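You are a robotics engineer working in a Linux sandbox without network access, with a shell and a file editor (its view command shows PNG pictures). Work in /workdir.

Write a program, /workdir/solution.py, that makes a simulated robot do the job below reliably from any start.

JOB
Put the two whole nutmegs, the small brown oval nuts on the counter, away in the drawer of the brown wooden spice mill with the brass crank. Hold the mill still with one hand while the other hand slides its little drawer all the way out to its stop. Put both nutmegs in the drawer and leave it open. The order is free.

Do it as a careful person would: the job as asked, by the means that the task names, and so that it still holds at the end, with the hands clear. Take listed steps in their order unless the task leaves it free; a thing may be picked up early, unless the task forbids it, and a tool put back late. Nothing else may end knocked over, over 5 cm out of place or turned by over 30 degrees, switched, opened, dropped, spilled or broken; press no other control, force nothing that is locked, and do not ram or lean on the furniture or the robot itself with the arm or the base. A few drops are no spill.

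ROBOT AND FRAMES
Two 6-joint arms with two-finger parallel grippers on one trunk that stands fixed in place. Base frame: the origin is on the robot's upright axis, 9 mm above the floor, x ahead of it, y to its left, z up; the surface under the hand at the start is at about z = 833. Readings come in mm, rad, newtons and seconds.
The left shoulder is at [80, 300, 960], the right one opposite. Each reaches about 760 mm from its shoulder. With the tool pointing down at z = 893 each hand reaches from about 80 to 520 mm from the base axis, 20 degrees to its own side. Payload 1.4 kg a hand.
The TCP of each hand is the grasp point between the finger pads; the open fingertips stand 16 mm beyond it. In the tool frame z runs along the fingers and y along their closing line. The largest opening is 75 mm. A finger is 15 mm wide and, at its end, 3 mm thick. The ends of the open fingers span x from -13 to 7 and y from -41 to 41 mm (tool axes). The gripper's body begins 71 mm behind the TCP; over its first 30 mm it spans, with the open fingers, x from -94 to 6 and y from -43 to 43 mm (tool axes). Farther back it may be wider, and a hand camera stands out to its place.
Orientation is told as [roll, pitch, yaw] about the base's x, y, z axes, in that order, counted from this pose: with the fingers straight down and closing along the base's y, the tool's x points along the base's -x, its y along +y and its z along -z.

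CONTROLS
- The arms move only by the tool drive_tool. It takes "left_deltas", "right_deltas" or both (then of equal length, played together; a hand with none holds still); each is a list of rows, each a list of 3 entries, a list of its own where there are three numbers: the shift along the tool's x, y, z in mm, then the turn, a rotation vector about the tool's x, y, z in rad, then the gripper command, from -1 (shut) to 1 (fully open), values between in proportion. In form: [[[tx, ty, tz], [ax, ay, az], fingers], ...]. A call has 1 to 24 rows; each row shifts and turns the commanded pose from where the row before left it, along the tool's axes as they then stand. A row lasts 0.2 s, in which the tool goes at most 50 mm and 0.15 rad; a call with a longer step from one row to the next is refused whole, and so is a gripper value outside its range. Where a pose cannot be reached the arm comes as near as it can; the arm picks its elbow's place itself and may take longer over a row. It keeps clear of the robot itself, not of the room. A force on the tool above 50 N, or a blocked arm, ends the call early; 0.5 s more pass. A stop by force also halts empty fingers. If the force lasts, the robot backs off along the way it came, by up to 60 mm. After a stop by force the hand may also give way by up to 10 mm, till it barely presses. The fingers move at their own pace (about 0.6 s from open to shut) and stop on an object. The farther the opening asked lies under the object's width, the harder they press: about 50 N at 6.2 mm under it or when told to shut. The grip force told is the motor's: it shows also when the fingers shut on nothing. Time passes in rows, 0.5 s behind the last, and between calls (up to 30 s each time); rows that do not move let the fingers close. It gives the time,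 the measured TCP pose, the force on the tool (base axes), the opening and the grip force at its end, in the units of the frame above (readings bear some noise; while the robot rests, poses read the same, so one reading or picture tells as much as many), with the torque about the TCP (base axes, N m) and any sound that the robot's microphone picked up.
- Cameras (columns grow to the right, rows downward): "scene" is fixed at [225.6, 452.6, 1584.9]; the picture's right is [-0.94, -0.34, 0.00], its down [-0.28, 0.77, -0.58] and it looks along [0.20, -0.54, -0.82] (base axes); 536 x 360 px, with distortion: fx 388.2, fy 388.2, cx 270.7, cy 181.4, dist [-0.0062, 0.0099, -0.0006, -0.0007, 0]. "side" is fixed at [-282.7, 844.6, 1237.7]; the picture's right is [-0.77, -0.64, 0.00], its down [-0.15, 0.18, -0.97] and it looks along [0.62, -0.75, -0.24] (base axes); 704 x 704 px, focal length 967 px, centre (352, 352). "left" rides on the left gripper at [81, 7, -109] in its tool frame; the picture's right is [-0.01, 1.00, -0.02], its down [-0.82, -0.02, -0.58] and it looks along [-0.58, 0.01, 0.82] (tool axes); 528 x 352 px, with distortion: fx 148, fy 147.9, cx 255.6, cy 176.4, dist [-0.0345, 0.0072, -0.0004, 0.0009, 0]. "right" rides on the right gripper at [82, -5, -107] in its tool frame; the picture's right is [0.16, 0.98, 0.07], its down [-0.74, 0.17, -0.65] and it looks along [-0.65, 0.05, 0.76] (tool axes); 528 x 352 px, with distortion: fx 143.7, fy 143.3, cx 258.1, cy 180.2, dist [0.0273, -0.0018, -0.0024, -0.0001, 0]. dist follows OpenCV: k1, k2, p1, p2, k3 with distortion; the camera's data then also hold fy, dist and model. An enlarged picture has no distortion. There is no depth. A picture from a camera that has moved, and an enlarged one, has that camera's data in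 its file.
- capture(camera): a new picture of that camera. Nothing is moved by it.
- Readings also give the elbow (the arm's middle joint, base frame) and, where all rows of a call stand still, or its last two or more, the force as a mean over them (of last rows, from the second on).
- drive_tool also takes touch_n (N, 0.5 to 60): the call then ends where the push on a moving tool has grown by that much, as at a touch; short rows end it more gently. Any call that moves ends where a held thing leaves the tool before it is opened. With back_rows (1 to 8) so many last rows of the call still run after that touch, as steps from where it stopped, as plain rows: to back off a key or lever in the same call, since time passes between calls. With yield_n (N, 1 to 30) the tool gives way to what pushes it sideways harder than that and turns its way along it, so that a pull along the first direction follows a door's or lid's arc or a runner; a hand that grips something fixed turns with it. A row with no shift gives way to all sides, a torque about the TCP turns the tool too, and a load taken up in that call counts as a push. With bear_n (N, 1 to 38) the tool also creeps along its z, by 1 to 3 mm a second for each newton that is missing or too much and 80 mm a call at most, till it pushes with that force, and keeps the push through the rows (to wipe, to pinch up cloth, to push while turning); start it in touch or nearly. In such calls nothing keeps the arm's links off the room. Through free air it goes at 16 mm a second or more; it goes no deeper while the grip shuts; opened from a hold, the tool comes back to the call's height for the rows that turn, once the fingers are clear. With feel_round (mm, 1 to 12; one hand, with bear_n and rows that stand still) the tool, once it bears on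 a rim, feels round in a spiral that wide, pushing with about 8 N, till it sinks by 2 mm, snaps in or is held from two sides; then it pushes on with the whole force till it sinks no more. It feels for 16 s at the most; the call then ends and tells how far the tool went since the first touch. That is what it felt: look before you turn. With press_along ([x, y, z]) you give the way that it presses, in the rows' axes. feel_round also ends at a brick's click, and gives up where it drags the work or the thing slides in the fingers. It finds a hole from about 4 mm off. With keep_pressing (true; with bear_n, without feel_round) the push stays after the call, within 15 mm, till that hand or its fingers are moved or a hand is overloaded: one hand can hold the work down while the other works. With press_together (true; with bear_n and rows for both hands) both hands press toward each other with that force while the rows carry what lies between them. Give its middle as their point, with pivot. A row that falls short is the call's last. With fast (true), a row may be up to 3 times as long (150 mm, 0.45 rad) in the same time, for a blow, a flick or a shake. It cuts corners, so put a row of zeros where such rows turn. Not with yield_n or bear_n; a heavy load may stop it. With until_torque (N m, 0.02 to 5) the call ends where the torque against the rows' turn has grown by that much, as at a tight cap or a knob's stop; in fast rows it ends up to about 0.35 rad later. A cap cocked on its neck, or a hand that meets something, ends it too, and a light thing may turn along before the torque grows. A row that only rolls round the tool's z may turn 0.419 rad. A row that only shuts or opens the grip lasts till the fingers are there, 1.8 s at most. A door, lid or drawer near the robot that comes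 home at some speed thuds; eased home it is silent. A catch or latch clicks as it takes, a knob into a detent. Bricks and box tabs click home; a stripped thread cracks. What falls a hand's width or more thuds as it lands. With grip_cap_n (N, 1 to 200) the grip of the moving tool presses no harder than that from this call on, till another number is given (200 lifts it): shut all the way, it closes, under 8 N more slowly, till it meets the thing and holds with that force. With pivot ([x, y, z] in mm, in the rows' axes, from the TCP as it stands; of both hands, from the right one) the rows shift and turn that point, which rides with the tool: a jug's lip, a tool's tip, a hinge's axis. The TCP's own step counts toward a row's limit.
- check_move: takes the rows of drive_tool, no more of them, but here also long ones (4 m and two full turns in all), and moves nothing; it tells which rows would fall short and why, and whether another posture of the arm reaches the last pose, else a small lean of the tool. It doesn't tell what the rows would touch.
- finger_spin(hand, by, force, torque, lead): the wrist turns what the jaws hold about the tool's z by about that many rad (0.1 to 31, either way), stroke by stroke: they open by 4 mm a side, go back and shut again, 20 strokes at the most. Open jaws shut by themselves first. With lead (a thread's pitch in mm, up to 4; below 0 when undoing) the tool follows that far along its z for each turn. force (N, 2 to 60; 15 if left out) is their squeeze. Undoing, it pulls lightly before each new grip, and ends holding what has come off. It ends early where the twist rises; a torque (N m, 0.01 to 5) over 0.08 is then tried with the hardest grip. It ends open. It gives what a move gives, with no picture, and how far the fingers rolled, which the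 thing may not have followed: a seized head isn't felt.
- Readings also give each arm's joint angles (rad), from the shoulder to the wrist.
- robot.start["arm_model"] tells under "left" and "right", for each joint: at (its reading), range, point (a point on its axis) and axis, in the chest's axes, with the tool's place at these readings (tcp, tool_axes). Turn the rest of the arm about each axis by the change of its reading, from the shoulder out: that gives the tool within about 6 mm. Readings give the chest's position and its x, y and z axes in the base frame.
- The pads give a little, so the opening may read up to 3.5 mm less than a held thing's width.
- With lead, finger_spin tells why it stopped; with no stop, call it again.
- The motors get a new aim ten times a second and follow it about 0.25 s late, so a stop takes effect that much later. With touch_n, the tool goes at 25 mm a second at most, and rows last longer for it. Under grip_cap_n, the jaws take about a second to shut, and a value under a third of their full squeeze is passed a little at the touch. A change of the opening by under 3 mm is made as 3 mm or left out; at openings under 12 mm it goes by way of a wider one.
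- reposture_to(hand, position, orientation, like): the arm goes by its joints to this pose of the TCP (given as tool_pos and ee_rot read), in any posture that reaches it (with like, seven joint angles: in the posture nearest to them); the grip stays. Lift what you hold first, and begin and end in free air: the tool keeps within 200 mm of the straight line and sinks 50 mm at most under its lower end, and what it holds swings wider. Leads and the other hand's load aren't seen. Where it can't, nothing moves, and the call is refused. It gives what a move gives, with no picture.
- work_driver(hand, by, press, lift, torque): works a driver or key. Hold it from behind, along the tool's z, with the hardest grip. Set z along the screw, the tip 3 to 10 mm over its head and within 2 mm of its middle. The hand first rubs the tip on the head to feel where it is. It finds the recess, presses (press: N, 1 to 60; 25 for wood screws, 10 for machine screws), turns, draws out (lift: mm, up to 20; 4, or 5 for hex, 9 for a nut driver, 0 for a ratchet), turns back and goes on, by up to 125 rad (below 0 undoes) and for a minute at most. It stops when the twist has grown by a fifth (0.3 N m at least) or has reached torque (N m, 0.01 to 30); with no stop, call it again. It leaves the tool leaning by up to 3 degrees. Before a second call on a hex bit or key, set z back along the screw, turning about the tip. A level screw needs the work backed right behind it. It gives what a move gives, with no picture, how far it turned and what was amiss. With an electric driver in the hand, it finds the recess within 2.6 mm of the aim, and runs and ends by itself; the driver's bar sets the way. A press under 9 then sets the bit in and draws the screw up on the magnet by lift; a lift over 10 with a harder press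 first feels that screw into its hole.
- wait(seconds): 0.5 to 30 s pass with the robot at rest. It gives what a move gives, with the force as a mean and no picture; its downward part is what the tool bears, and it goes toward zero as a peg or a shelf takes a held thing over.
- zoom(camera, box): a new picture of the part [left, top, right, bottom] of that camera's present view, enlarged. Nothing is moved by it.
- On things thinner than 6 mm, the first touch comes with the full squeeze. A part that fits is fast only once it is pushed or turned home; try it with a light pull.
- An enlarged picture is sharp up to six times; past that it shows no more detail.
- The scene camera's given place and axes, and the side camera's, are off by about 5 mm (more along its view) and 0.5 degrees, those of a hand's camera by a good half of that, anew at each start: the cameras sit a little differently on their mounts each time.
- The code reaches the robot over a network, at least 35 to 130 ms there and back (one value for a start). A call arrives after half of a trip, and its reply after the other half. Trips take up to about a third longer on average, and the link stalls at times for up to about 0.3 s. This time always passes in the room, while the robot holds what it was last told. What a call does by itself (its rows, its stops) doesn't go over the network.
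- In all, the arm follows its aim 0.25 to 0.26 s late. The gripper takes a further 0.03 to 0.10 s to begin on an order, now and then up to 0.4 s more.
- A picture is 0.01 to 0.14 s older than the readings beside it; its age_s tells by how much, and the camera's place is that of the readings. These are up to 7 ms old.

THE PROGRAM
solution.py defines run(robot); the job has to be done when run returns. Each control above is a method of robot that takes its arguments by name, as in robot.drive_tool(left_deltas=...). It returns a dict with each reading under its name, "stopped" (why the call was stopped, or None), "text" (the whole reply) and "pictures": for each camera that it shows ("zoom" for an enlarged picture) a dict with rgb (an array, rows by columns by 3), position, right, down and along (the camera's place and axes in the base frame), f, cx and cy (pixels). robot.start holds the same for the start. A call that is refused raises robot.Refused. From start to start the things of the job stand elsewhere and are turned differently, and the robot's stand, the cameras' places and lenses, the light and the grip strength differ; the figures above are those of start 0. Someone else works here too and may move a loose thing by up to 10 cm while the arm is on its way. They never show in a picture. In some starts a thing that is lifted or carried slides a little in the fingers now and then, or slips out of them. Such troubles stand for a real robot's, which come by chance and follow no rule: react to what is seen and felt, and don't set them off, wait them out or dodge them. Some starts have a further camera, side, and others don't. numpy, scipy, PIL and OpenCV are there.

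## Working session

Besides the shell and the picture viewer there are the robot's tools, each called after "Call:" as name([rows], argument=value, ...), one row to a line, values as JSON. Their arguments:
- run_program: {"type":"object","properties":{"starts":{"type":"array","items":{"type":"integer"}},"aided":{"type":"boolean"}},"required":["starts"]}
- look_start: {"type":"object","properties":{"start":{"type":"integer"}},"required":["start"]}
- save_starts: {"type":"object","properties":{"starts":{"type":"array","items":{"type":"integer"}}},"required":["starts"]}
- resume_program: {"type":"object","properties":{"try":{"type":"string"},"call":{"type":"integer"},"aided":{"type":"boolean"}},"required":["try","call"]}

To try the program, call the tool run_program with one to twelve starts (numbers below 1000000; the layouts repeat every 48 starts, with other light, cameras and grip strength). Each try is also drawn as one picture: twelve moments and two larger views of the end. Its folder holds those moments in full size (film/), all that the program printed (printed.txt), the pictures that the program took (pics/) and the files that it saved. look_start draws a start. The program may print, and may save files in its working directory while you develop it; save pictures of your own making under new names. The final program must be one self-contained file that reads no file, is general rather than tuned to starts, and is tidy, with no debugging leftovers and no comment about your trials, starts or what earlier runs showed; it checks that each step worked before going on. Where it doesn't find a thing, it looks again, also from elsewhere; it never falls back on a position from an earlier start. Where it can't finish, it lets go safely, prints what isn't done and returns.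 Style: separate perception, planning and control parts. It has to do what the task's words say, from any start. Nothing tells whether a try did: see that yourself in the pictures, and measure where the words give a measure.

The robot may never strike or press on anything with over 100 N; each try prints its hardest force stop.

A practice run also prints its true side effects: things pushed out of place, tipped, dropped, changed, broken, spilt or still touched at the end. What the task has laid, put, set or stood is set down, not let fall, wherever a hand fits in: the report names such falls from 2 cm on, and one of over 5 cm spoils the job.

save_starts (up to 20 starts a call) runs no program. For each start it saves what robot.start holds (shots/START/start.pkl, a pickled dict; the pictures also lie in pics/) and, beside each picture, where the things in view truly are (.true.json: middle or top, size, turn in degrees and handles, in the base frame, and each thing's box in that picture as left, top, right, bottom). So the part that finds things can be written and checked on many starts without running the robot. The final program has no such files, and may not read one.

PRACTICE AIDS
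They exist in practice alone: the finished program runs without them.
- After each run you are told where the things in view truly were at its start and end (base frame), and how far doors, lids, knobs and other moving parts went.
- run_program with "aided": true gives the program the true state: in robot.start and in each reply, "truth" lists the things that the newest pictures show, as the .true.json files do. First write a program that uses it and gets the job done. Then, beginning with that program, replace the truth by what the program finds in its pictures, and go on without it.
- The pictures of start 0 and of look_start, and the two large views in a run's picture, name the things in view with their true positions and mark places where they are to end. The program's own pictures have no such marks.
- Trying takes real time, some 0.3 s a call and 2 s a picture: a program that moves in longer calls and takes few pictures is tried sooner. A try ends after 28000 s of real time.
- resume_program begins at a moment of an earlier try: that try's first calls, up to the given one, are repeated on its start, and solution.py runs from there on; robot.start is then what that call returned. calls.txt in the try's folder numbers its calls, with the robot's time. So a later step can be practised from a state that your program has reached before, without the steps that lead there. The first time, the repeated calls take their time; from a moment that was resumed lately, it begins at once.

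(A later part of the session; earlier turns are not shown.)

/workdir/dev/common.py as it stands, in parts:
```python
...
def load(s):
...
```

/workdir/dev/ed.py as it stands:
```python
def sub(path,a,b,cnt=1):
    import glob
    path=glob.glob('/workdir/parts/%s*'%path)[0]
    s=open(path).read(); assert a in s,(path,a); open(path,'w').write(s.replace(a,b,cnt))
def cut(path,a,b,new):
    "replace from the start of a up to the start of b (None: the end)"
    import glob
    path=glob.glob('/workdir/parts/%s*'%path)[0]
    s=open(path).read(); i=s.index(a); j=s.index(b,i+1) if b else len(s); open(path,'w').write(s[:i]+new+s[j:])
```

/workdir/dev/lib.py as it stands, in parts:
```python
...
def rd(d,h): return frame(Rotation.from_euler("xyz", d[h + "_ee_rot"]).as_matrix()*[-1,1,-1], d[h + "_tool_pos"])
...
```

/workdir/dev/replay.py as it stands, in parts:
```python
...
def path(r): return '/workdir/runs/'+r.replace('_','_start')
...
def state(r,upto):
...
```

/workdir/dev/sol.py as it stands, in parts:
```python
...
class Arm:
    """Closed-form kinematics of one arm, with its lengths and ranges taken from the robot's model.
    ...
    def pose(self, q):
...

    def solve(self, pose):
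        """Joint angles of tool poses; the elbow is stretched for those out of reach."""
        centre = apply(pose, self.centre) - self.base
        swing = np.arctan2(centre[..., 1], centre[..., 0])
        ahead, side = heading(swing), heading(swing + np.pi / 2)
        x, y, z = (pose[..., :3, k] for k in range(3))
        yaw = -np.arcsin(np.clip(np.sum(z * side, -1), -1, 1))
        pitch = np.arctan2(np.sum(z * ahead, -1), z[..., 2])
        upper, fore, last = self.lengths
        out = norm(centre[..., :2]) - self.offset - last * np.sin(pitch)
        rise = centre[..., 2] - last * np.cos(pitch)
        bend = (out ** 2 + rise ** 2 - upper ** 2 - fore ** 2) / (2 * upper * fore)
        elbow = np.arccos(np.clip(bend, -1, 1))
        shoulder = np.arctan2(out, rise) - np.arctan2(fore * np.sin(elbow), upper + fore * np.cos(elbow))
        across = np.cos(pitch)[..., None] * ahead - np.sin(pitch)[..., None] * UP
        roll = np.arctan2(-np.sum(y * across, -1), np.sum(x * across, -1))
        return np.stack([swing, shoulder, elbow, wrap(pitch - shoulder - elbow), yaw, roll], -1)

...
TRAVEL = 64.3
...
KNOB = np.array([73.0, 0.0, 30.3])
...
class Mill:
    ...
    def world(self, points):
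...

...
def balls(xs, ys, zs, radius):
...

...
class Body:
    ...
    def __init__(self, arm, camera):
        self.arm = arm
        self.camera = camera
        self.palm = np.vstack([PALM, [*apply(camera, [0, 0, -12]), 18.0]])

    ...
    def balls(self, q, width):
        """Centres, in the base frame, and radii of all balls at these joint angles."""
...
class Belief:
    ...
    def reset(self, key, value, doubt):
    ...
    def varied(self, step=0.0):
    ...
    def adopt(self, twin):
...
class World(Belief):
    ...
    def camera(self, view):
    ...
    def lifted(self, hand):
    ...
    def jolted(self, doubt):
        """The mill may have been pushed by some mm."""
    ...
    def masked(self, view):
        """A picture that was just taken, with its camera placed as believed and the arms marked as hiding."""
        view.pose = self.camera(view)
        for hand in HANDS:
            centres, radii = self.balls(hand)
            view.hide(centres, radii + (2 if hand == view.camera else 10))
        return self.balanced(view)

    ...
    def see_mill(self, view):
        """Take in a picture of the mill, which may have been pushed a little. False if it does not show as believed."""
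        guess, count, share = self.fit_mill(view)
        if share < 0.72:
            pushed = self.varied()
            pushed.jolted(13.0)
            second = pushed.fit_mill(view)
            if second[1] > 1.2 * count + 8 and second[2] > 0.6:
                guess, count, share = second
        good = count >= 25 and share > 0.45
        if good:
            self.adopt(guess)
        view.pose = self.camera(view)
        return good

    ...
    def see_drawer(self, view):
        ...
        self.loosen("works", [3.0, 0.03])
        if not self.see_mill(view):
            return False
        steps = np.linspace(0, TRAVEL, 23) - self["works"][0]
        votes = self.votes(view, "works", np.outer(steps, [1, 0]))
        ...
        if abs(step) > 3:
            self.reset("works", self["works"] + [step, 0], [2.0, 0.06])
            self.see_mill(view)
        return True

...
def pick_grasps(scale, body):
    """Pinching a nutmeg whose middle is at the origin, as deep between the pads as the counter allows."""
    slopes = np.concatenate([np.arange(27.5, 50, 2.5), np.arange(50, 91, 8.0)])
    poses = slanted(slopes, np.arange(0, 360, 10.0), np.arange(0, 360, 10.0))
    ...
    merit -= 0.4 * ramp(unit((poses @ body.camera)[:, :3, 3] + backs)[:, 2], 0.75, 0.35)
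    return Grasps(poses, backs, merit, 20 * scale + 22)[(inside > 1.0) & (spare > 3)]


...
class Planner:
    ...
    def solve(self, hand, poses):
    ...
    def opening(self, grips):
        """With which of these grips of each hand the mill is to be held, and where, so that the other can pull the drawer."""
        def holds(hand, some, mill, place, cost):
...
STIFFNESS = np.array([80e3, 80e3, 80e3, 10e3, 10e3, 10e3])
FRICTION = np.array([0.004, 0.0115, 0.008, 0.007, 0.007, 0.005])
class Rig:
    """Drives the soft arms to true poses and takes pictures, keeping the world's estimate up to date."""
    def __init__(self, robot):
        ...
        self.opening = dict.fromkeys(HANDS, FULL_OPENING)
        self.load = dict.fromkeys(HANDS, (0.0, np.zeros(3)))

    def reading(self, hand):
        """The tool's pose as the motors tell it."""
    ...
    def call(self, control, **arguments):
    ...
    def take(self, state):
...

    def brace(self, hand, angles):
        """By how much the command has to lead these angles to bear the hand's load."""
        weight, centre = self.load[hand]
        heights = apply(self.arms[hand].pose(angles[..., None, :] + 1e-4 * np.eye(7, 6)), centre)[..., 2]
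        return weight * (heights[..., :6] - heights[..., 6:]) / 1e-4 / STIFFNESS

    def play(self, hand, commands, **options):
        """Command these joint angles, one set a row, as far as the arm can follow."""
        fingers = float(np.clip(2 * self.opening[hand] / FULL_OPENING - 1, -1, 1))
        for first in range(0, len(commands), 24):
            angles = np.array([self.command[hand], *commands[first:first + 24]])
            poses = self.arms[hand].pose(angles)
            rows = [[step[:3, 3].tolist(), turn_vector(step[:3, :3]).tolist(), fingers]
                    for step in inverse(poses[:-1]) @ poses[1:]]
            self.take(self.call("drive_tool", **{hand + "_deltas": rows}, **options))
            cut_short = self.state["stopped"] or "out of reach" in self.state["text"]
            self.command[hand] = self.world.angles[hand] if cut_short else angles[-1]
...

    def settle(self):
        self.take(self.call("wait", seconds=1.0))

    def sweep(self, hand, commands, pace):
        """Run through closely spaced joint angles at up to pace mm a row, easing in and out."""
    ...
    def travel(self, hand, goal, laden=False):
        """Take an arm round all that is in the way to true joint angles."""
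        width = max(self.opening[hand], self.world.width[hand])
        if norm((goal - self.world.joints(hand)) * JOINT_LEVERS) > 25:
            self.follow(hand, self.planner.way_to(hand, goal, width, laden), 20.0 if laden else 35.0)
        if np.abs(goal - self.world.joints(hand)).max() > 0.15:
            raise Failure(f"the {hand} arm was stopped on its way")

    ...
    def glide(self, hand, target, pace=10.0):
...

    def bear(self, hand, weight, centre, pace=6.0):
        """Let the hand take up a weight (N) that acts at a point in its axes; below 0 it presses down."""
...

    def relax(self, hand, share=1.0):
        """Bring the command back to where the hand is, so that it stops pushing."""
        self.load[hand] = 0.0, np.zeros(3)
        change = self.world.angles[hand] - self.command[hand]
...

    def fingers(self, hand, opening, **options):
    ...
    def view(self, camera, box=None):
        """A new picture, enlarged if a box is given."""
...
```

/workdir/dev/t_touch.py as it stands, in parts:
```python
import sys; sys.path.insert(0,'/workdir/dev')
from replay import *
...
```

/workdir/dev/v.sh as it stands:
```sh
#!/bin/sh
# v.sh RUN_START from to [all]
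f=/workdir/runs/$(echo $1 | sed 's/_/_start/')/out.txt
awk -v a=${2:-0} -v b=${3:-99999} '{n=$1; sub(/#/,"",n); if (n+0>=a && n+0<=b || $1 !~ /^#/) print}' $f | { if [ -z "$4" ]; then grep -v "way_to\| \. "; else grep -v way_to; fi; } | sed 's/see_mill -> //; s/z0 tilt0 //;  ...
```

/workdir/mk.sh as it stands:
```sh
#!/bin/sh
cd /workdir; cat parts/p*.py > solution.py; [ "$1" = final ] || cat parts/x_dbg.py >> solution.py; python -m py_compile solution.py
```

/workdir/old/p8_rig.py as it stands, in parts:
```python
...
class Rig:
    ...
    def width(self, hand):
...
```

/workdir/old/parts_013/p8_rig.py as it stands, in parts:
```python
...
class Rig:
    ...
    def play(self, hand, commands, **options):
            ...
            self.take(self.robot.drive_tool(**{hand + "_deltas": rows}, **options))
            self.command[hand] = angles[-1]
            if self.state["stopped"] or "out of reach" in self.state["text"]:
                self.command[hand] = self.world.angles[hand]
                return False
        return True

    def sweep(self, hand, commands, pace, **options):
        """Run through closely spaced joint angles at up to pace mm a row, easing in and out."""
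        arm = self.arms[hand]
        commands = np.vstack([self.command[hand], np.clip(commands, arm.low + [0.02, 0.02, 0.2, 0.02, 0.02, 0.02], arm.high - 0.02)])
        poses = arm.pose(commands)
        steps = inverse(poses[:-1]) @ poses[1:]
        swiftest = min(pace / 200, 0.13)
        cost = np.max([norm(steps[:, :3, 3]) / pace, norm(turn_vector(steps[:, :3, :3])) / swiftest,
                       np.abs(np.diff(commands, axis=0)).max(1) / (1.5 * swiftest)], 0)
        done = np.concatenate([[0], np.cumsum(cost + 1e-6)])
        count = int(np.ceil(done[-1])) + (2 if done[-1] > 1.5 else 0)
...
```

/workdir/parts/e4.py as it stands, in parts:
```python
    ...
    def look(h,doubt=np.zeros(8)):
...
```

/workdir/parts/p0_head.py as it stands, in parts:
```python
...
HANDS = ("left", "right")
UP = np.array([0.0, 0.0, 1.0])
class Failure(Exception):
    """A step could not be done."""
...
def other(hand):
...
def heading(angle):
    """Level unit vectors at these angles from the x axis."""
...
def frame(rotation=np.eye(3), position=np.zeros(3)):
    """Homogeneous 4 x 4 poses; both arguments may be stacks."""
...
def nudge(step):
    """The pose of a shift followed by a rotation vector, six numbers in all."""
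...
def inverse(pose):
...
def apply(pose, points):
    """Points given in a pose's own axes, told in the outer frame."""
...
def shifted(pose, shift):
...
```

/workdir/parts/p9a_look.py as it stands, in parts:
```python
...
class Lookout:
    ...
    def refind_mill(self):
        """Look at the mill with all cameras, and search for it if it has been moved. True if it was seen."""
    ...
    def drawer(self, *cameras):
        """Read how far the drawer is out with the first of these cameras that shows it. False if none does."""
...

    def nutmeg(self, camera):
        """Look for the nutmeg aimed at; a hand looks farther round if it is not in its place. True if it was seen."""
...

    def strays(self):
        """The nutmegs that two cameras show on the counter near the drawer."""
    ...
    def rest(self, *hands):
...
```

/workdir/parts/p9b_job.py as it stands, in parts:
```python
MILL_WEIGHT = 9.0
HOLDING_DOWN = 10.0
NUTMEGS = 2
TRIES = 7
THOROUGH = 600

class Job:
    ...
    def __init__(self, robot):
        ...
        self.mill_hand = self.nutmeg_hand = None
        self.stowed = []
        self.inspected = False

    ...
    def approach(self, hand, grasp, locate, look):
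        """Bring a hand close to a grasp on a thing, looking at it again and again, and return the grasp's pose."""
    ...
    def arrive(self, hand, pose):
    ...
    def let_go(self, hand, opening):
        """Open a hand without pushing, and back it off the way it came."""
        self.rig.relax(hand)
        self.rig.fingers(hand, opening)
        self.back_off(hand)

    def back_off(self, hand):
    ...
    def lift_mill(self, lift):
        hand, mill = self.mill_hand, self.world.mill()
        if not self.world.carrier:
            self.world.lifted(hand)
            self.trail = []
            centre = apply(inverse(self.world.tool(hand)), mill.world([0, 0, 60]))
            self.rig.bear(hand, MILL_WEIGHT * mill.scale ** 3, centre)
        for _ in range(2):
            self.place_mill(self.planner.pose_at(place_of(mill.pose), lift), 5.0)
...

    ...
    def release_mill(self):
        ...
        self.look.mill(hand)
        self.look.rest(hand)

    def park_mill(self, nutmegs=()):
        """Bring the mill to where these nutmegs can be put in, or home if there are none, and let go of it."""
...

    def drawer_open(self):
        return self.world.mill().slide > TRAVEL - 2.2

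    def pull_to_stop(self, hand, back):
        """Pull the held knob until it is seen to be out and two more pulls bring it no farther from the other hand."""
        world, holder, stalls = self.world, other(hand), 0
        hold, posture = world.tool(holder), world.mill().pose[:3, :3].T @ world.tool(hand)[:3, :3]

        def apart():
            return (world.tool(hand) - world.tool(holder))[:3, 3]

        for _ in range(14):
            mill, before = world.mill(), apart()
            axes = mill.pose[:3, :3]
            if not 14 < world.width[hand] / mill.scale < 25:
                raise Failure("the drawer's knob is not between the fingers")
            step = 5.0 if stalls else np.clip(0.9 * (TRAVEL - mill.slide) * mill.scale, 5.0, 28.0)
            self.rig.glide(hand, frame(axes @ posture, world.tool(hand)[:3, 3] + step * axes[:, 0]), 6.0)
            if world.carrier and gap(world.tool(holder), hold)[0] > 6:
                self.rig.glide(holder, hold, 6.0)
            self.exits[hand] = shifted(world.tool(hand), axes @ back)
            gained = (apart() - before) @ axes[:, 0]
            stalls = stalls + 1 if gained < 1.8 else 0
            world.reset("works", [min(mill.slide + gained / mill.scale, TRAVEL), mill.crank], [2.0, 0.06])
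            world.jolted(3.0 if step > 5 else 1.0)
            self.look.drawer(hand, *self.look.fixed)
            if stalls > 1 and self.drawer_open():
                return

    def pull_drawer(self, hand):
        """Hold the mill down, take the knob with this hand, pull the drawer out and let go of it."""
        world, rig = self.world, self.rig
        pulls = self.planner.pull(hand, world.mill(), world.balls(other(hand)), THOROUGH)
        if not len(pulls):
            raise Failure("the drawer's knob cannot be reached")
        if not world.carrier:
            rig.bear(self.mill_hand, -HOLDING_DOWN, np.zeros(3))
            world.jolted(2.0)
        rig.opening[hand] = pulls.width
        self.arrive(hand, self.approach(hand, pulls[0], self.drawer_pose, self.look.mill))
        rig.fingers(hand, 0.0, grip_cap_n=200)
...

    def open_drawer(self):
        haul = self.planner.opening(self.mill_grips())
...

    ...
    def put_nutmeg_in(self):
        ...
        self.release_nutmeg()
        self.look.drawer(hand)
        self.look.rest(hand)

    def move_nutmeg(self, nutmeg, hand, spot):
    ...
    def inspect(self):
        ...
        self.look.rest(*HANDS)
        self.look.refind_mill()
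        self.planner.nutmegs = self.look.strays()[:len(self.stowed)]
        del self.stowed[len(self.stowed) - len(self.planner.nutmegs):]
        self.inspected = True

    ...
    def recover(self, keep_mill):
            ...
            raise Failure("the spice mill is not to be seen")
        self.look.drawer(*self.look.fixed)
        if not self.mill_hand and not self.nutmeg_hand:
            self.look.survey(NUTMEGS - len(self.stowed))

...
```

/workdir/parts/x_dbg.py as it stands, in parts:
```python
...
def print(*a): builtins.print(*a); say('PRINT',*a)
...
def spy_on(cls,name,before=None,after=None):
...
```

Call:
run_program(starts=[0], aided=true)

```text
start 0: the program ran to its end; ended at 185 s after 140 calls; force stops 0; side effects: none; picture: runs/015_start0/film.png
truly, at the start (base frame, mm): spice mill middle [495.0, -110.0, 903.0], turned 164.0 degrees; spice mill drawer middle [501.0, -92.0, 858.0], slid to 0.0 (shut 0.0, open 64.0); nutmeg middle [544.0, 32.0, 842.0], turned -157.0 degrees; spice mill drawer top [497.0, -105.0, 849.0], turned 164.0 degrees; nutmeg middle [487.0, 114.0, 842.0], turned 153.0 degrees; bag of nuts middle [500.0, 463.0, 926.0], turned -41.0 degrees; bottle of fabric softener middle [588.0, 230.0, 948.0], turned 162.0 degrees; bottle of sesame oil middle [630.0, -258.0, 906.0], turned 63.0 degrees; spice mill crank middle [451.0, -97.0, 996.0], turned to 0.0 degrees (shut 0.0, open 360.0); wide drawer cabinet top drawer middle [560.0, 249.0, 688.0], slid to 0.0 (shut 0.0, open 479.0); open-bay cabinet drawer middle [568.0, -347.0, 688.0], slid to 0.0 (shut 0.0, open 479.0); strawberry middle [556.0, -548.0, 850.0], turned -159.0 degrees; strawberry middle [542.0, -592.0, 850.0], turned 71.0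 degrees; strawberry middle [604.0, -548.0, 851.0], turned -23.0 degrees; berry dish middle [587.0, -571.0, 844.0], turned 1.0 degrees; strawberry middle [584.0, -595.0, 851.0], turned 119.0 degrees
truly, at the end (base frame, mm): spice mill middle [495.0, -110.0, 903.0], turned 164.0 degrees; spice mill drawer middle [501.0, -92.0, 858.0], slid to 0.0 (shut 0.0, open 64.0); nutmeg middle [544.0, 32.0, 842.0], turned -157.0 degrees; nutmeg middle [487.0, 114.0, 842.0], turned 153.0 degrees; bag of nuts middle [500.0, 463.0, 926.0], turned -41.0 degrees; bottle of fabric softener middle [588.0, 230.0, 948.0], turned 162.0 degrees; small cutting board middle [778.0, 402.0, 925.0], turned -8.0 degrees; medium cutting board middle [768.0, 476.0, 959.0], turned -2.0 degrees; wide drawer cabinet top drawer middle [560.0, 249.0, 688.0], slid to 0.0 (shut 0.0, open 479.0); large cutting board middle [767.0, 540.0, 978.0], turned 1.0 degrees; blue dish middle [835.0, 283.0, 858.0], turned 1.0 degrees; spice mill crank middle [451.0, -97.0, 996.0], turned to 0.0 degrees (shut 0.0, open 360.0); painted plate middle [822.0, 150.0, 901.0], turned -74.0 degrees; plate stand middle [815.0, 148.0, 886.0], turned -74.0 degrees; spoon middle [916.0, 164.0, 906.0], turned 0.0 degrees; clay dish middle [778.0, 11.0, 847.0], turned 1.0 degrees
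truly, parts that move: spice mill drawer slides from 0 (shut) to 64 (open) mm: 0 at the start, 0 to 0 on the way, 0 at the end; spice mill crank turns from 0 (shut) to 360 (open) degrees: 0 at the start, 0 to 0 on the way, 0 at the end; wide drawer cabinet top drawer slides from 0 (shut) to 479 (open) mm: 0 at the start, 0 to 0 on the way, 0 at the end; open-bay cabinet drawer slides from 0 (shut) to 479 (open) mm: 0 at the start, 0 to 0 on the way, 0 at the end; blender speed dial turns from 0 (shut) to 120 (open) degrees: 0 at the start, 0 to 0 on the way, 0 at the end; wide drawer cabinet middle drawer slides from 0 (shut) to 479 (open) mm: 0 at the start, 0 to 0 on the way, 0 at the end
```

```bash
cd /workdir && grep "STOP\|spot\|before\|after\|CRASH\|believed" -A0 runs/015_start0/out.txt | grep -v "^--" | cut -c1-260; tail -5 runs/015_start0/out.txt | cut -c1-200; ls runs/015_start0/pics | grep png | tail -5
```

```text
#24 spot (np.float64(67.71067810058594), array([580. , 360. , 841.9]))
#36 STOP 60 0 slope 59.9 tip 1.8 palm 72.4 cam 57.8 lead [  5.  24.  25. -42.   8.   5.]
#37 feel_counter believed 2.2 over
#51 STOP 45 0 slope 45.2 tip 0.9 palm 50.9 cam 19.1 lead [  0.  15.  12. -19.   3.  -3.]
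#65 STOP 38 0 slope 37.6 tip 0.3 palm 32.0 cam -1.8 lead [ -1.  28.  11. -24.  -2.  -0.]
#79 STOP 33 0 slope 33.0 tip 4.6 palm 24.8 cam -10.0 lead [ -2.  25.  19. -39.  -4.  -4.]
#90 STOP 28 0 slope 28.0 tip 19.4 palm 26.7 cam -9.0 lead [  0.  23.  14. -24.  -6.  -1.]
#100 STOP 22 0 slope 21.9 tip 36.6 palm 28.4 cam -8.2 lead [  2.  33.  14. -44.   7.  -2.]
#112 STOP 22 40 slope 21.3 tip 5.9 palm 18.8 cam -7.5 lead [ -3.  21.   6. -14.  10.   0.]
#125 STOP 18 90 slope 16.9 tip -0.5 palm 0.3 cam 44.4 lead [ 2. 16. -4.  5.  2.  8.]
#137 STOP 12 90 slope 11.6 tip 0.1 palm -1.1 cam 40.3 lead [-6. 15. -8. -6. -8. -4.]
#139 before 184.6 [569.6, 366.1, 917.7] [1.372, -0.086, -1.417]
#140 after 185.4 [569.6, 366.1, 917.4] [1.372, -0.086, -1.417] _force: [1.1, 0.6, 1.8]
right_joint angles: [-0.206, -0.45, 0.0, 1.953, 1.349, 1.51, 0.056]
right_elbow: [-32.9, -281.1, 1198.0]
chest position: [-0.1, 0.1, 960.1]
chest axes: [[1.0, 0.0, 0.0], [0.0, 1.0, 0.0], [0.0, 0.0, 1.0]]
#140 END t 185.4 cpu 19
027_left.png
109_zoom.png
110_left.png
149_zoom.png
150_left.png
```

```bash
cd /workdir && python - <<'EOF'
import sys; sys.path.insert(0,'/workdir/dev')
from ed import *
sub('p2','[*apply(camera, [0, 0, -12]), 18.0]','[*apply(camera, [0, 0, -12]), 12.0]')
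sub('p6','np.arange(27.5, 50, 2.5)','np.arange(22.5, 50, 2.5)')
sub('p6','(inside > 1.0) & (spare > 3)','(inside > 1.0) & (spare > 2)')
sub('p8','''        self.load = dict.fromkeys(HANDS, (0.0, np.zeros(3)))
''','''        self.load = dict.fromkeys(HANDS, (0.0, np.zeros(3)))
        self.adrift = set()
''')
cut('p8','            cut_short = self.state','    def settle','''            self.command[hand] = angles[-1]
            if self.state["stopped"] or "out of reach" in self.state["text"]:
                self.command[hand] = self.world.angles[hand]
                self.adrift.add(hand)
                if self.state["stopped"]:
                    raise Failure(f"the {hand} arm stopped ({self.state['stopped']})")
                return

    def anchor(self, hand):
        """Command the present pose anew: a move that was cut short leaves the commanded pose only roughly known."""
        self.adrift.discard(hand)
        self.command[hand] = self.world.angles[hand]
        self.take(self.call("reposture_to", hand=hand, position=self.state[hand + "_tool_pos"],
                            orientation=self.state[hand + "_ee_rot"], like=self.state[hand + "_joint angles"]))

''')
sub('p8','''        width = max(self.opening[hand], self.world.width[hand])
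''','''        width = max(self.opening[hand], self.world.width[hand])
        if hand in self.adrift:
            self.anchor(hand)
''')
EOF
./mk.sh; python dev/ev.py 014_108; dev/v.sh 014_108 40 50 all | cut -c1-170; python dev/t_touch.py 014_108:45 | tail -12
```

```text
014_108 L12: survey5 take25 pull39(mill@46 28mm -5°, drawer 72) rel72 pick77 set97(fall 13) pick112 set131(fall 14) | #153 END t 200.3 cpu 32
 #40  r n19 t72 [507.1 166.5 1006] F [-3.3 -3.9 1] w 37.9 0 
 #41 right 166/1.00 [-2.3 -2 -2.9] 
 #42  r n2 t73 [503.1 170.3 1010] F [2.3 3.3 -0.8] w 37.9 0 
 #42 1.1 mm 0.3 
 #43 right 173/0.99 [-2.3 -1.9 -3] 
 #44  r n5 t75 [519 183.2 1006.3] F [-7.4 -9.4 -1.1] w 37.9 0 
 #44 1.2 mm 0.4 
 #45 right 174/1.00 [-1.9 -2.1 -3.1] 
 #46  r n6 t77 [537.6 196.5 1001.7] F [-6.9 -7.4 -1.2] w 37.9 0 
 #47  r n1 t78 [538.8 195.8 1002.4] F [-5.7 -7.1 0.2] w 37.9 0 
 #48  r n1 t79 [538 197.1 999.8] F [-7.8 -11 -0.2] w 37.9 0 
 #48 0.9 mm 0.2 
 #49  r n3 t80 [538.8 196.6 999.7] F [-5.5 -7 0.3] w 21.6 49 
 #50  r n14 t84 [511.7 152.3 1000.1] F [7.7 10.8 -1.3] w 21.6 50 Traceback (most recent call last):
  File "/workdir/dev/t_touch.py", line 7, in <module>
    for row in kw[h+'_deltas']:
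               ~~^^^^^^^^^^^^^
KeyError: 'right_deltas'
```

```bash
cd /workdir && python - <<'EOF'
import pickle
L=pickle.load(open('runs/014_start108/log.pkl','rb'))
last=None
for k,(n,kw,R) in enumerate(L):
    T=R.get('truth',[]); T=T['things'] if isinstance(T,dict) else T
    m=[(o['centre'],o['yaw'],o['size']) for o in T if o['name']=='spice mill']
    if m and m!=last: print(k,n,m); last=m
EOF
cat dev/ev.py | head -50; dev/v.sh 014_108 50 60 | cut -c1-150
```

```text
0 start [([580.0, 272.0, 1030.0], -24.0, [135.0, 135.0, 160.0])]
46 drive_tool [([580.0, 273.0, 1030.0], -24.0, [135.0, 135.0, 160.0])]
50 drive_tool [([570.0, 255.0, 1030.0], -27.0, [135.0, 135.0, 160.0])]
55 drive_tool [([569.0, 254.0, 1030.0], -27.0, [135.0, 135.0, 160.0])]
57 drive_tool [([568.0, 253.0, 1030.0], -28.0, [135.0, 135.0, 160.0])]
61 drive_tool [([566.0, 250.0, 1030.0], -29.0, [135.0, 135.0, 160.0])]
63 drive_tool [([565.0, 247.0, 1030.0], -29.0, [135.0, 135.0, 160.0])]
66 drive_tool [([566.0, 248.0, 1030.0], -29.0, [135.0, 135.0, 160.0])]
72 drive_tool [([567.0, 249.0, 1030.0], -30.0, [135.0, 135.0, 160.0])]
108 drive_tool [([567.0, 249.0, 1030.0], -29.0, [135.0, 135.0, 160.0])]
"compact account of aided tries: what truly moved, when"
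import sys,re,glob,pickle,numpy as np
def things(r):
    T=r.get('truth',[]); return T['things'] if isinstance(T,dict) else T
def account(d):
    log=pickle.load(open(d+'/log.pkl','rb')); L=open(d+'/out.txt').read().split('\n')
    marks={}
    for l in L:
        m=re.match(r'\s*#(\d+) (take_mill|lift_mill|set_mill_down|release_mill|pull_drawer|pick_nutmeg|bring_nutmeg|recover|survey) (?!->)',l)
        if m: marks[int(m[1])+1]={'take_mill':'take','lift_mill':'LIFT','set_mill_down':'down','release_mill':'rel','pull_drawer':'pull','pick_nutmeg':'pick','bring_nutmeg':'set','recover':'BACK','survey':'survey'}[m[2]]
    seen=[]; segs=[['start',0,{}]]; nuts={}
    for i,(n,k,R) in enumerate(log):
        if i in marks: segs.append([marks[i],i,{}])
        E=segs[-1][2]
        for o in things(R):
            if 'centre' not in o: continue
            name=o['name']; c=np.array(o['centre'],float)
            v=np.array([o['now'],0,0,0,0]) if 'now' in o else np.array([*c,o.get('yaw',0),o.get('tilt',0)])
            same=[s for s in seen if s[0]==name and s[3]!=i]; s=min(same,key=lambda s:np.linalg.norm(s[2]-c),default=None)
            if s is None or (np.linalg.norm(s[2]-c)>45 and 'mill' not in name and (name!='nutmeg' or sum(t[0]==name for t in seen)<2)): seen.append([name,v,c,i]); continue
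            dv=v-s[1]; dv[3]=(dv[3]+180)%360-180; s[1:]=v,c,i
            if name=='nutmeg':
                if segs[-1][0]=='set' and n=='drive_tool':
                    rows=k.get('left_deltas') or k['right_deltas']
                    if rows[0][2]>-.9 and dv[2]<0: E['fall']=[np.array([-dv[2]]),i]
                continue
            if dv.any():
                e=E.setdefault(name.replace('spice ','').replace('mill ',''),[np.zeros(5),i]); e[0]=e[0]+dv
    out=[]
    for name,i,E in segs[1:]:
        t=[]
        for key,(v,j) in E.items():
            if key=='mill' and name in('LIFT','down'): continue
            if key=='drawer' and abs(v[0])<1: continue
            if key in('drawer','fall') or (key=='crank' and abs(v[0])>3): t.append('%s %d'%(key,v[0]))
            elif key!='crank' and (np.linalg.norm(v[:3])>2 or abs(v[3:]).max()>1): t.append('%s@%d %.0fmm %+d°%s'%(key if key=='mill' else key.upper(),j,np.linalg.norm(v[:3]),v[3],' tilt%+d'%v[4] if abs(v[4])>1 else ''))
        out.append('%s%d%s'%(name,i,'(%s)'%', '.join(t) if t else ''))
    print(d.split('/')[-1].replace('start',''),'L%d:'%(int(d.split('start')[-1])%48),' '.join(out),'|',' '.join(re.sub(r'\s+',' ',l.replace('PRINT ','')) for l in L if re.search('PRINT|END|CRASH',l)))
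for a in sys.argv[1:] if __name__=="__main__" else []:
    for d in sorted(glob.glob('/workdir/runs/'+(a.replace('_','_start') if '_' in a else a+'_*')),key=lambda d:int(d.split('start')[-1])):
        try: account(d)
        except FileNotFoundError: print(d,'NO LOG')
 #51 right 127/0.71 155/0.87 slide 33.4 @570,255,-27 [3.8 6.1 -2.4] yaw1 drawer 29/73 
 #51 right 143/0.80 slide 61.4 [3.3 5 -2.4] yaw1 drawer 29/73 
 #51 see_drawer -> True 61.4 
 #53 right 150/0.83 slide 62.9 [3 4.3 -2.3] yaw1 drawer 32/73 
 #53 see_drawer -> False 62.9 
 #54 scene 175/0.88 slide 62.6 [-0.4 0.4 -3.5] drawer 32/73 
 #54 scene 181/0.97 slide 28.2 [-0.4 0.3 -3.4] drawer 32/73 
 #54 see_drawer -> True 28.2 
 #56 right 181/0.94 slide 61.2 @569,254,-27 [-0.8 -1.6 -3.3] yaw-1 drawer 68/73 
 #56 see_drawer -> True 61.2 
 #58 right 180/0.92 slide 62.9 @568,253,-28 [-0.5 -1.4 -3.3] drawer 70/73 
 #58 see_drawer -> True 62.9 
 #60 right 185/0.93 slide 64.7 [-1.1 -2 -3.2] drawer 73/73 
 #60 right 184/0.92 slide 61.5 [-1.2 -2.2 -3.2] drawer 73/73 
 #60 see_drawer -> True 61.5 
```

```bash
cd /workdir && python dev/ev.py 013 014 | grep -o "^[0-9_]* L[0-9]*\|pull[0-9]*([^)]*)" | tr '\n' ' ' | sed 's/ 01/\n01/g'; cat > dev/t_pullf.py <<'EOF'
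from lib import *
for d in sorted(glob.glob('/workdir/runs/%s_*'%sys.argv[1])):
    if not os.path.exists(d+'/log.pkl'): continue
    L=pickle.load(open(d+'/log.pkl','rb')); st=L[0][2]
    arms={h:Arm(st['arm_model'][h],np.array(st['chest position'])) for h in HANDS}; cmd={h:arms[h].pose(arms[h].solve(rd(st,h))) for h in HANDS}
    last=0; out=[]
    for n,kw,R in L[1:]:
        T=R.get('truth',[]); T=T['things'] if isinstance(T,dict) else T
        dr=[o['now'] for o in T if o['name']=='spice mill drawer' and 'now' in o]; m=[o for o in T if o['name']=='spice mill']
        if n=='drive_tool':
            h='left' if 'left_deltas' in kw else 'right'
            for r in kw[h+'_deltas']: cmd[h]=cmd[h]@nudge(np.array(r[0]+r[1]))
            if dr and m and dr[0]>last+3:
                q=arms[h].solve(rd(R,h)); tau=(arms[h].solve(cmd[h])-q)*STIFFNESS
                J=(arms[h].pose(q+1e-4*np.eye(6))[:,:3,3]-arms[h].pose(q)[:3,3])/1e-4
                wgt=1/(FRICTION*STIFFNESS+200); F=np.linalg.lstsq(J*wgt[:,None],tau*wgt,rcond=None)[0]
                out.append('%d:%.1fN'%(dr[0],F@heading(np.radians(m[0]['yaw']-90))))
            if dr: last=dr[0]
    print(d.split('/')[-1],out)
EOF
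cd dev; python t_pullf.py '01[0134]'
```

```text
013_48 L0 pull69(drawer 64)
013_54 L6 pull68(drawer 70) pull134(drawer 3)
013_64 L16 pull43(drawer 72, CAN OF GARDEN PEAS@65 6mm -7°) pull169(drawer 4)
013_72 L24 pull68(drawer 73)
013_81 L33
013_85 L37
014_97 L1 pull36(drawer 67, mill@55 2mm +0°)
014_100 L4 pull36(drawer 66)
014_101 L5 pull35(drawer 72)
014_105 L9 pull64(drawer 72)
014_106 L10 pull64(drawer 68)
014_107 L11 pull61(mill@68 6mm +0°, drawer 74)
014_108 L12 pull39(mill@46 28mm -5°, drawer 72)
014_109 L13 pull69(drawer 74)
014_111 L15 pull73(drawer 68)
014_129 L33 pull96(drawer 74)
014_133 L37 pull95(drawer 64, mill@109 3mm +0°) 013_start48 ['44:3.8N', '61:3.5N']
013_start54 ['57:1.5N', '66:1.4N', '70:1.2N', '73:2.5N']
013_start64 ['65:4.3N', '72:3.8N']
013_start72 ['67:5.7N']
013_start81 []
013_start85 []
014_start100 ['57:0.4N', '63:0.3N', '66:0.6N']
014_start101 ['38:3.0N', '63:3.0N', '71:3.0N']
014_start105 ['56:0.6N', '65:0.7N', '71:0.5N']
014_start106 ['51:1.1N', '64:1.0N', '67:1.1N']
014_start107 ['25:3.9N', '63:3.8N', '67:3.8N']
014_start108 ['28:10.3N', '32:11.6N', '68:10.0N']
014_start109 ['58:0.8N', '73:0.6N']
014_start111 ['51:1.0N', '63:0.9N', '67:0.9N']
014_start129 ['46:-3.7N', '62:-3.1N', '66:-2.9N', '72:-2.7N']
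014_start133 ['49:7.6N', '59:7.0N', '62:6.6N']
014_start97 ['58:2.4N', '64:3.0N']
```

```bash
cd /workdir && python dev/ev.py 014_109; grep -h -B2 "see_drawer" runs/014_start109/out.txt | grep "see_" | sed 's/see_mill -> //; s/z0 tilt0 //; s/ (foot [0-9]* tilt 0)//; s/ s[01]\.[0-9]*//; s/  */ /g' | cut -c1-120 | tail -32; sed -n '/^class MillEdges/,/^class FingerEdges/p' parts/p3_view.py
```

```text
014_109 L13: survey6 take26 LIFT38 down60 pull69(drawer 74) LIFT97 down114 rel123 pick128 set150(fall 30) take165 pull174 LIFT199 down215 rel225 pick230 set248(fall 22) take265 LIFT274 down295 rel304 | #316 END t 401.2 cpu 47
 #81 left ok 67/0.74 slide 50.9 ERR [3.9 7.3 0.2] yaw1 drawer 59/75 
 #81 see_drawer -> True 50.9 
 #83 left ok 77/0.97 slide 63.3 ERR [3.9 7.3 0.2] yaw2 drawer 73/75 
 #83 see_drawer -> True 63.3 
 #85 left ok 74/0.96 slide 64.8 ERR [4. 7.4 0.2] yaw2 drawer 75/75 
 #85 see_drawer -> True 64.8 
 #87 left ok 75/0.97 slide 65.2 ERR [4.2 7.6 0.2] yaw2 drawer 75/75 
 #87 see_drawer -> True 65.2 
 #89 left ok 74/0.96 slide 65.3 ERR [4.5 8. 0.1] yaw2 drawer 75/75 
 #89 see_drawer -> True 65.3 
 #93 left ok 66/0.97 slide 65.2 ERR [5.2 7.4 0.2] yaw1 drawer 75/75 
 #93 see_drawer -> True 65.2 
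#163 left ok 187/0.71 204/0.78 slide 59.7 ERR [3.8 5.3 1.5] yaw0 drawer 75/75 
#163 see_drawer -> True 59.7 
 #187 left ok 68/0.86 slide 63.7 @476,-172,138 ERR [4.5 7.9 2.1] yaw1 drawer 75/75 
 #187 see_drawer -> True 63.7 
 #189 left ok 75/0.94 slide 64.5 ERR [3.9 7.5 2. ] yaw1 drawer 75/75 
 #189 see_drawer -> True 64.5 
 #191 left ok 75/0.96 slide 64.8 ERR [3.8 7.6 2. ] yaw1 drawer 75/75 
 #191 see_drawer -> True 64.8 
 #195 left ok 65/0.96 slide 64.9 ERR [4.4 7.1 2. ] yaw1 drawer 75/75 
 #195 see_drawer -> True 64.9 
#263 left ok 152/0.97 slide 65.7 ERR [2.6 6. 2.2] yaw0 drawer 75/75 
#263 see_drawer -> True 65.7 
class MillEdges:
    """The edges in a picture that belong to the mill's outline where it is believed to be."""

    def __init__(self, view, world, reach):
        self.view = view
        mill, pose = world.mill(), world.camera(view)
        outline = mill_outline(mill, pose[:3, 3])
        self.outline = outline = outline.keep(view.shows(view.project(outline.on(mill), pose), 3))
        tangents = unit(np.cross(outline.normals, outline.points - mill.local(pose[:3, 3])))
        pixels, out, on = (view.project(outline.on(mill, aside), pose) for aside in (0.0, outline.normals, tangents))
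        across = unit((on - pixels)[:, ::-1] * [1, -1])
        gain = np.sum((out - pixels) * across, -1)
        self.across, self.noise = across * np.sign(gain)[:, None], np.hypot(gain, 0.7)
        self.edges, self.merit = find_edges(view, pixels, self.across, np.clip(reach * np.abs(gain), 2, 45), view.brown)

    def misses(self, world):
        pixels = self.view.project(self.outline.on(world.mill()), world.camera(self.view))
        return np.sum((pixels - self.edges) * self.across, -1) / self.noise + world["picture"][3]


class FingerEdges:
```

```bash
cd /workdir && cat > dev/t_slide.py <<'EOF'
"believed against true slide once the drawer is out"
import sys,re,glob
for f in sorted(glob.glob('/workdir/runs/%s_*/out.txt'%sys.argv[1])):
    out=[]
    for l in open(f):
        m=re.search(r'#(\d+) see_mill -> (\w+) ok.* slide (-?[\d.]+).* drawer (\d+)/(\d+)',l)
        if m:
            e=float(m[3])-64.3*int(m[4])/int(m[5])
            if abs(e)>2.0: out.append('%s%s:%+.0f'%(m[1],m[2][:2],e))
    print(f.split('/')[-2],' '.join(out[:24]))
EOF
python dev/t_slide.py 014
```

```text
014_start100 46ri:+2 48ri:+5 50ri:+4 52ri:+4 54ri:+4
014_start101 48le:+3 50le:+3 52le:+3 54le:+4 56le:+3 58le:+2 61le:+2
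014_start105 75le:+3 77le:+3 79le:+2 81le:+3 83le:+3 90si:+2 92ri:+2 93sc:+2 94si:+2 96ri:+2 97sc:+2 98si:+2 113ri:+2
014_start106 
014_start107 70le:+3 72le:+3 74le:+3 76le:+3 78le:+4 80le:+3 82le:+3 84le:+3 84le:-4 86le:+2 86le:-4 88le:+2 88le:-4 90le:+2
014_start108 51ri:+8 51ri:+36 53ri:+35 54sc:+34 60ri:-3
014_start109 163le:-5 166ri:-5 168ri:-5 170ri:-5 173ri:-5 176le:-4 178le:-4 181le:-4
014_start111 
014_start113 
014_start129 109ri:+6 111ri:+5 113ri:+4 115ri:+3 117ri:+3 119ri:+3 119ri:-6
014_start133 106le:+9 108le:+6 111sc:+3 118sc:-3 119si:-3 122sc:-3 123si:-3 130sc:-3 131si:-3 132le:-3
014_start97 
```

```bash
cd /workdir && cat > /tmp/e3.py <<'EOF'
import sys; sys.path.insert(0,'/workdir/dev')
from ed import *
sub('p8','self.load = dict.fromkeys(HANDS, (0.0, np.zeros(3)))','self.load = dict.fromkeys(HANDS, np.zeros(6))')
cut('p8','    def brace(','    def play(','''    def brace(self, hand, angles):
        """By how much the command has to lead these angles for the hand to exert its force and torque (tool axes)."""
        return self.arms[hand].rates(angles) @ self.load[hand] / STIFFNESS

    def give(self, hand, direction):
        """By how many mm a newton along a direction moves the tool."""
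        levers = self.arms[hand].rates(self.world.angles[hand])[:, :3] @ (direction @ self.world.tool(hand)[:3, :3])
        return np.sum(levers ** 2 / STIFFNESS)

    def force(self, hand):
        """The force that the tool exerts, going by how far the joints trail their command."""
        angles, doubt = self.world.angles[hand], FRICTION * STIFFNESS + 200
        levers, torques = self.arms[hand].rates(angles)[:, :3], STIFFNESS * (self.command[hand] - angles)
        return self.world.tool(hand)[:3, :3] @ np.linalg.lstsq(levers / doubt[:, None], torques / doubt, rcond=None)[0]

''')
cut('p8','    def bear(','    def relax(','''    def push(self, hand, force, point):
        """Let the hand exert a further force (N) at a point of what it holds."""
        before, tool = self.brace(hand, self.world.angles[hand]), self.world.tool(hand)
        self.load[hand] = self.load[hand] + ([force, np.cross(point - tool[:3, 3], force)] @ tool[:3, :3]).ravel()
        change = self.brace(hand, self.world.angles[hand]) - before
        self.sweep(hand, self.command[hand] + np.linspace(0, 1, 9)[1:, None] * change, 6.0)

''')
sub('p8','self.load[hand] = 0.0, np.zeros(3)','self.load[hand] = np.zeros(6)')
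sub('p1','''    def solve(self, pose):''','''    def rates(self, q):
        """For each joint, the tool's shift and turn (in its own axes) for each rad."""
        poses = self.pose(q[..., None, :] + 1e-4 * np.eye(7, 6))
        steps = inverse(poses[..., 6:, :, :]) @ poses[..., :6, :, :]
        return steps[..., [0, 1, 2, 2, 0, 1], [3, 3, 3, 1, 2, 0]] / 1e-4

    def solve(self, pose):''')
sub('p9b','''            centre = apply(inverse(self.world.tool(hand)), mill.world([0, 0, 60]))
            self.rig.bear(hand, MILL_WEIGHT * mill.scale ** 3, centre)
''','''            self.rig.push(hand, MILL_WEIGHT * mill.scale ** 3 * UP, mill.world([0, 0, 60]))
''')
cut('p9b','    def drawer_open(','    def open_drawer','''    def drawer_open(self):
        return self.world.mill().slide > self.stop - 2.5

    def answer_pull(self, hand):
        """Let the holding hand push against the pull of this one, so that the mill stays where it is."""
        outward = self.world.mill().pose[:3, 0]
        pull = max(self.rig.force(hand) @ outward, 0.0) if hand in self.exits else 0.0
        if abs(pull - self.answered) > 1.2 or pull == 0 < self.answered:
            self.rig.push(other(hand), (self.answered - pull) * outward, self.world.mill().world(KNOB))
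            self.answered = pull

    def pull_to_stop(self, hand, back):
        """Pull the held knob, a few newtons harder where it sticks, until it is seen to be out and comes no farther."""
        world, rig = self.world, self.rig
        posture = world.mill().pose[:3, :3].T @ world.tool(hand)[:3, :3]
        gained, stalls = 0.0, 0
        for _ in range(20):
            mill, before = world.mill(), world.tool(hand) - world.tool(other(hand))
            axes, give = mill.pose[:3, :3], rig.give(hand, mill.pose[:3, 0])
            if not 14 < world.width[hand] / mill.scale < 25:
                raise Failure("the drawer's knob is not between the fingers")
            wanted = max(0.9 * (TRAVEL - mill.slide) * mill.scale, 1.2 * give)
            step = np.clip(min(wanted, 3.5 * give + 2 * gained), 5.0, 28.0)
            rig.glide(hand, frame(axes @ posture, world.tool(hand)[:3, 3] + step * axes[:, 0]), 6.0)
            self.answer_pull(hand)
            self.exits[hand] = shifted(world.tool(hand), axes @ back)
            gained = (world.tool(hand) - world.tool(other(hand)) - before)[:3, 3] @ axes[:, 0]
            world.reset("works", [min(mill.slide + gained / mill.scale, TRAVEL), mill.crank], [2.0, 0.06])
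            world.jolted(1.0 + step / 14)
            self.look.drawer(hand, *self.look.fixed)
            stalls = stalls + 1 if gained < 0.35 * step and world.mill().slide > NEARLY_OUT else 0
            if stalls > (1 if self.drawer_open() else 3):
                return
            if self.answered > HARDEST_PULL:
                break
        raise Failure("the drawer does not come out")

    def pull_drawer(self, hand):
        """Hold the mill down, take the knob with this hand, pull the drawer out and let go of it."""
        world, rig = self.world, self.rig
        pulls = self.planner.pull(hand, world.mill(), world.balls(other(hand)), THOROUGH)
        if not len(pulls):
            raise Failure("the drawer's knob cannot be reached")
        if not world.carrier and not rig.load[self.mill_hand].any():
            rig.push(self.mill_hand, -HOLDING_DOWN * UP, world.tool(self.mill_hand)[:3, 3])
            world.jolted(2.0)
        rig.opening[hand] = pulls.width
        self.arrive(hand, self.approach(hand, pulls[0], self.drawer_pose, self.look.mill))
        rig.fingers(hand, 0.0, grip_cap_n=200)
        self.pull_to_stop(hand, pulls.backs[0])
        self.let_go(hand, pulls.width)
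        world.jolted(2.0)
        self.look.mill(hand)
        self.look.rest(hand)
        self.look.check_drawer()
        self.stop = np.clip(world.mill().slide, NEARLY_OUT + 3.5, TRAVEL)

''')
sub('p9b','''        self.rig.relax(hand)
        self.rig.fingers(hand, opening)
        self.back_off(hand)
''','''        for stages in range(int(self.answered / 4) + 1, 0, -1):
            self.rig.relax(hand, 1 / stages)
            if self.answered:
                self.answer_pull(hand)
        self.rig.fingers(hand, opening)
        self.back_off(hand)
        self.answer_pull(hand)
''')
sub('p9b','''        if not self.world.carrier:
            self.world.lifted(hand)
''','''        if not self.world.carrier:
            if self.rig.load[hand].any():
                self.rig.relax(hand)
            self.world.lifted(hand)
''')
sub('p9b','HOLDING_DOWN = 10.0\n','HOLDING_DOWN = 10.0\nHARDEST_PULL = 36.0\nNEARLY_OUT = TRAVEL - 7.0\n')
sub('p9b','''        self.stowed = []
''','''        self.stop, self.answered = TRAVEL, 0.0
        self.stowed = []
''')
sub('p9b','''        self.look.drawer(hand)
        self.look.rest(hand)
''','''        self.look.rest(hand)
        self.look.check_drawer()
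''')
sub('p9b','''        self.look.refind_mill()
        self.planner.nutmegs = self.look.strays()''','''        self.look.refind_mill()
        self.look.check_drawer()
        self.planner.nutmegs = self.look.strays()''')
sub('p9b','''        self.look.drawer(*self.look.fixed)
        if not self.mill_hand and''','''        self.look.check_drawer()
        if not self.mill_hand and''')
sub('p9a','''    def nutmeg(self, camera):''','''    def check_drawer(self):
        """Read how far the drawer is out with all cameras, and go by the middle of the readings and the former one."""
        slides = [self.world.mill().slide] + [self.world.mill().slide for camera in self.lenses if self.drawer(camera)]
        self.world.reset("works", [np.median(slides[len(slides) == 2:]), self.world.mill().crank], [0.0, 0.06])

    def nutmeg(self, camera):''')
sub('p4','''        """Take in a picture of the mill, which may have been pushed a little. False if it does not show as believed."""''','''        """Take in a picture of the mill, which may have been pushed a little, and tell how well it fits; 0 if not."""''')
sub('p4','''        view.pose = self.camera(view)
        return good
''','''        view.pose = self.camera(view)
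        return good * count * share
''')
sub('p4','''        if not self.see_mill(view):
            return False
        steps''','''        fit = self.see_mill(view)
        if not fit:
            return False
        steps''')
sub('p4','''            self.reset("works", self["works"] + [step, 0], [2.0, 0.06])
            self.see_mill(view)
''','''            rival = self.varied()
            rival.reset("works", self["works"] + [step, 0], [2.0, 0.06])
            if rival.see_mill(view) <= fit:
                return False
            self.adopt(rival)
''')
EOF
python /tmp/e3.py && cat >> parts/x_dbg.py <<'EOF'
spy_on(Lookout,'check_drawer',None,lambda s,r:'%.1f'%s.world.mill().slide)
spy_on(Job,'answer_pull',None,lambda s,r,h:'%.1f'%s.answered)
EOF
./mk.sh; cat dev/t_map.py
```

```text
import sys; sys.path.insert(0,'/workdir/dev')
from replay import *
def things(r):
    T=r.get('truth',[]); return T['things'] if isinstance(T,dict) else T
def alltruth(r,upto):
    log=pickle.load(open(path(r)+'/log.pkl','rb')); O={}
    for n,k,R in log[:upto+1]:
        for o in things(R):
            if 'size' in o and 'centre' in o: O[o['name']+str(np.round(np.array(o['centre'])/80))]=o
    return list(O.values())
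def plot(room,mill,O,k=5):
    im=cv2.applyColorMap(np.clip(room.tops*8+20,0,255).astype(np.uint8),cv2.COLORMAP_JET)[...,::-1].copy(); im[room.tops<0]=235
    cells=room.origin+10*np.stack(np.meshgrid(range(131),range(221),[0],indexing='ij'),-1)[:,:,0]
    im[(room.tops<0)&(room.depth(cells)<0)]=180
    im=cv2.resize(im,None,fx=k,fy=k,interpolation=cv2.INTER_NEAREST)[::-1,::-1].copy()
    P=lambda p:(int((220.5-(p[1]-room.origin[1])/10)*k),int((130.5-(p[0]-room.origin[0])/10)*k))
    for o in O:
        if max(o['size'][:2])>450 or abs(o['foot_top_z'][0]-room.height)>30: continue
        a=np.radians(o['yaw']); R=np.array([[np.cos(a),-np.sin(a)],[np.sin(a),np.cos(a)]])
        c=[P(o['centre'][:2]+R@(np.array(s)*o['size'][:2]/2)) for s in ((1,1),(1,-1),(-1,-1),(-1,1))]
        cv2.polylines(im,[np.array(c)],True,(0,0,0),1); cv2.putText(im,'%s %d'%(o['name'][:8],o['size'][2]),(P(o['centre'])[0]-25,P(o['centre'])[1]),0,.35,(0,0,0),1)
    return im[20*k:105*k,15*k:205*k]
if __name__=='__main__':
    ims=[]
    for a in sys.argv[1:]:
        r,n=a.split(':'); job=state(r,int(n)); ims.append(label(plot(job.planner.room,job.world.mill(),alltruth(r,int(n))),r))
    sheet(ims,1 if len(ims)<3 else 2,'/tmp/p.png')
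```

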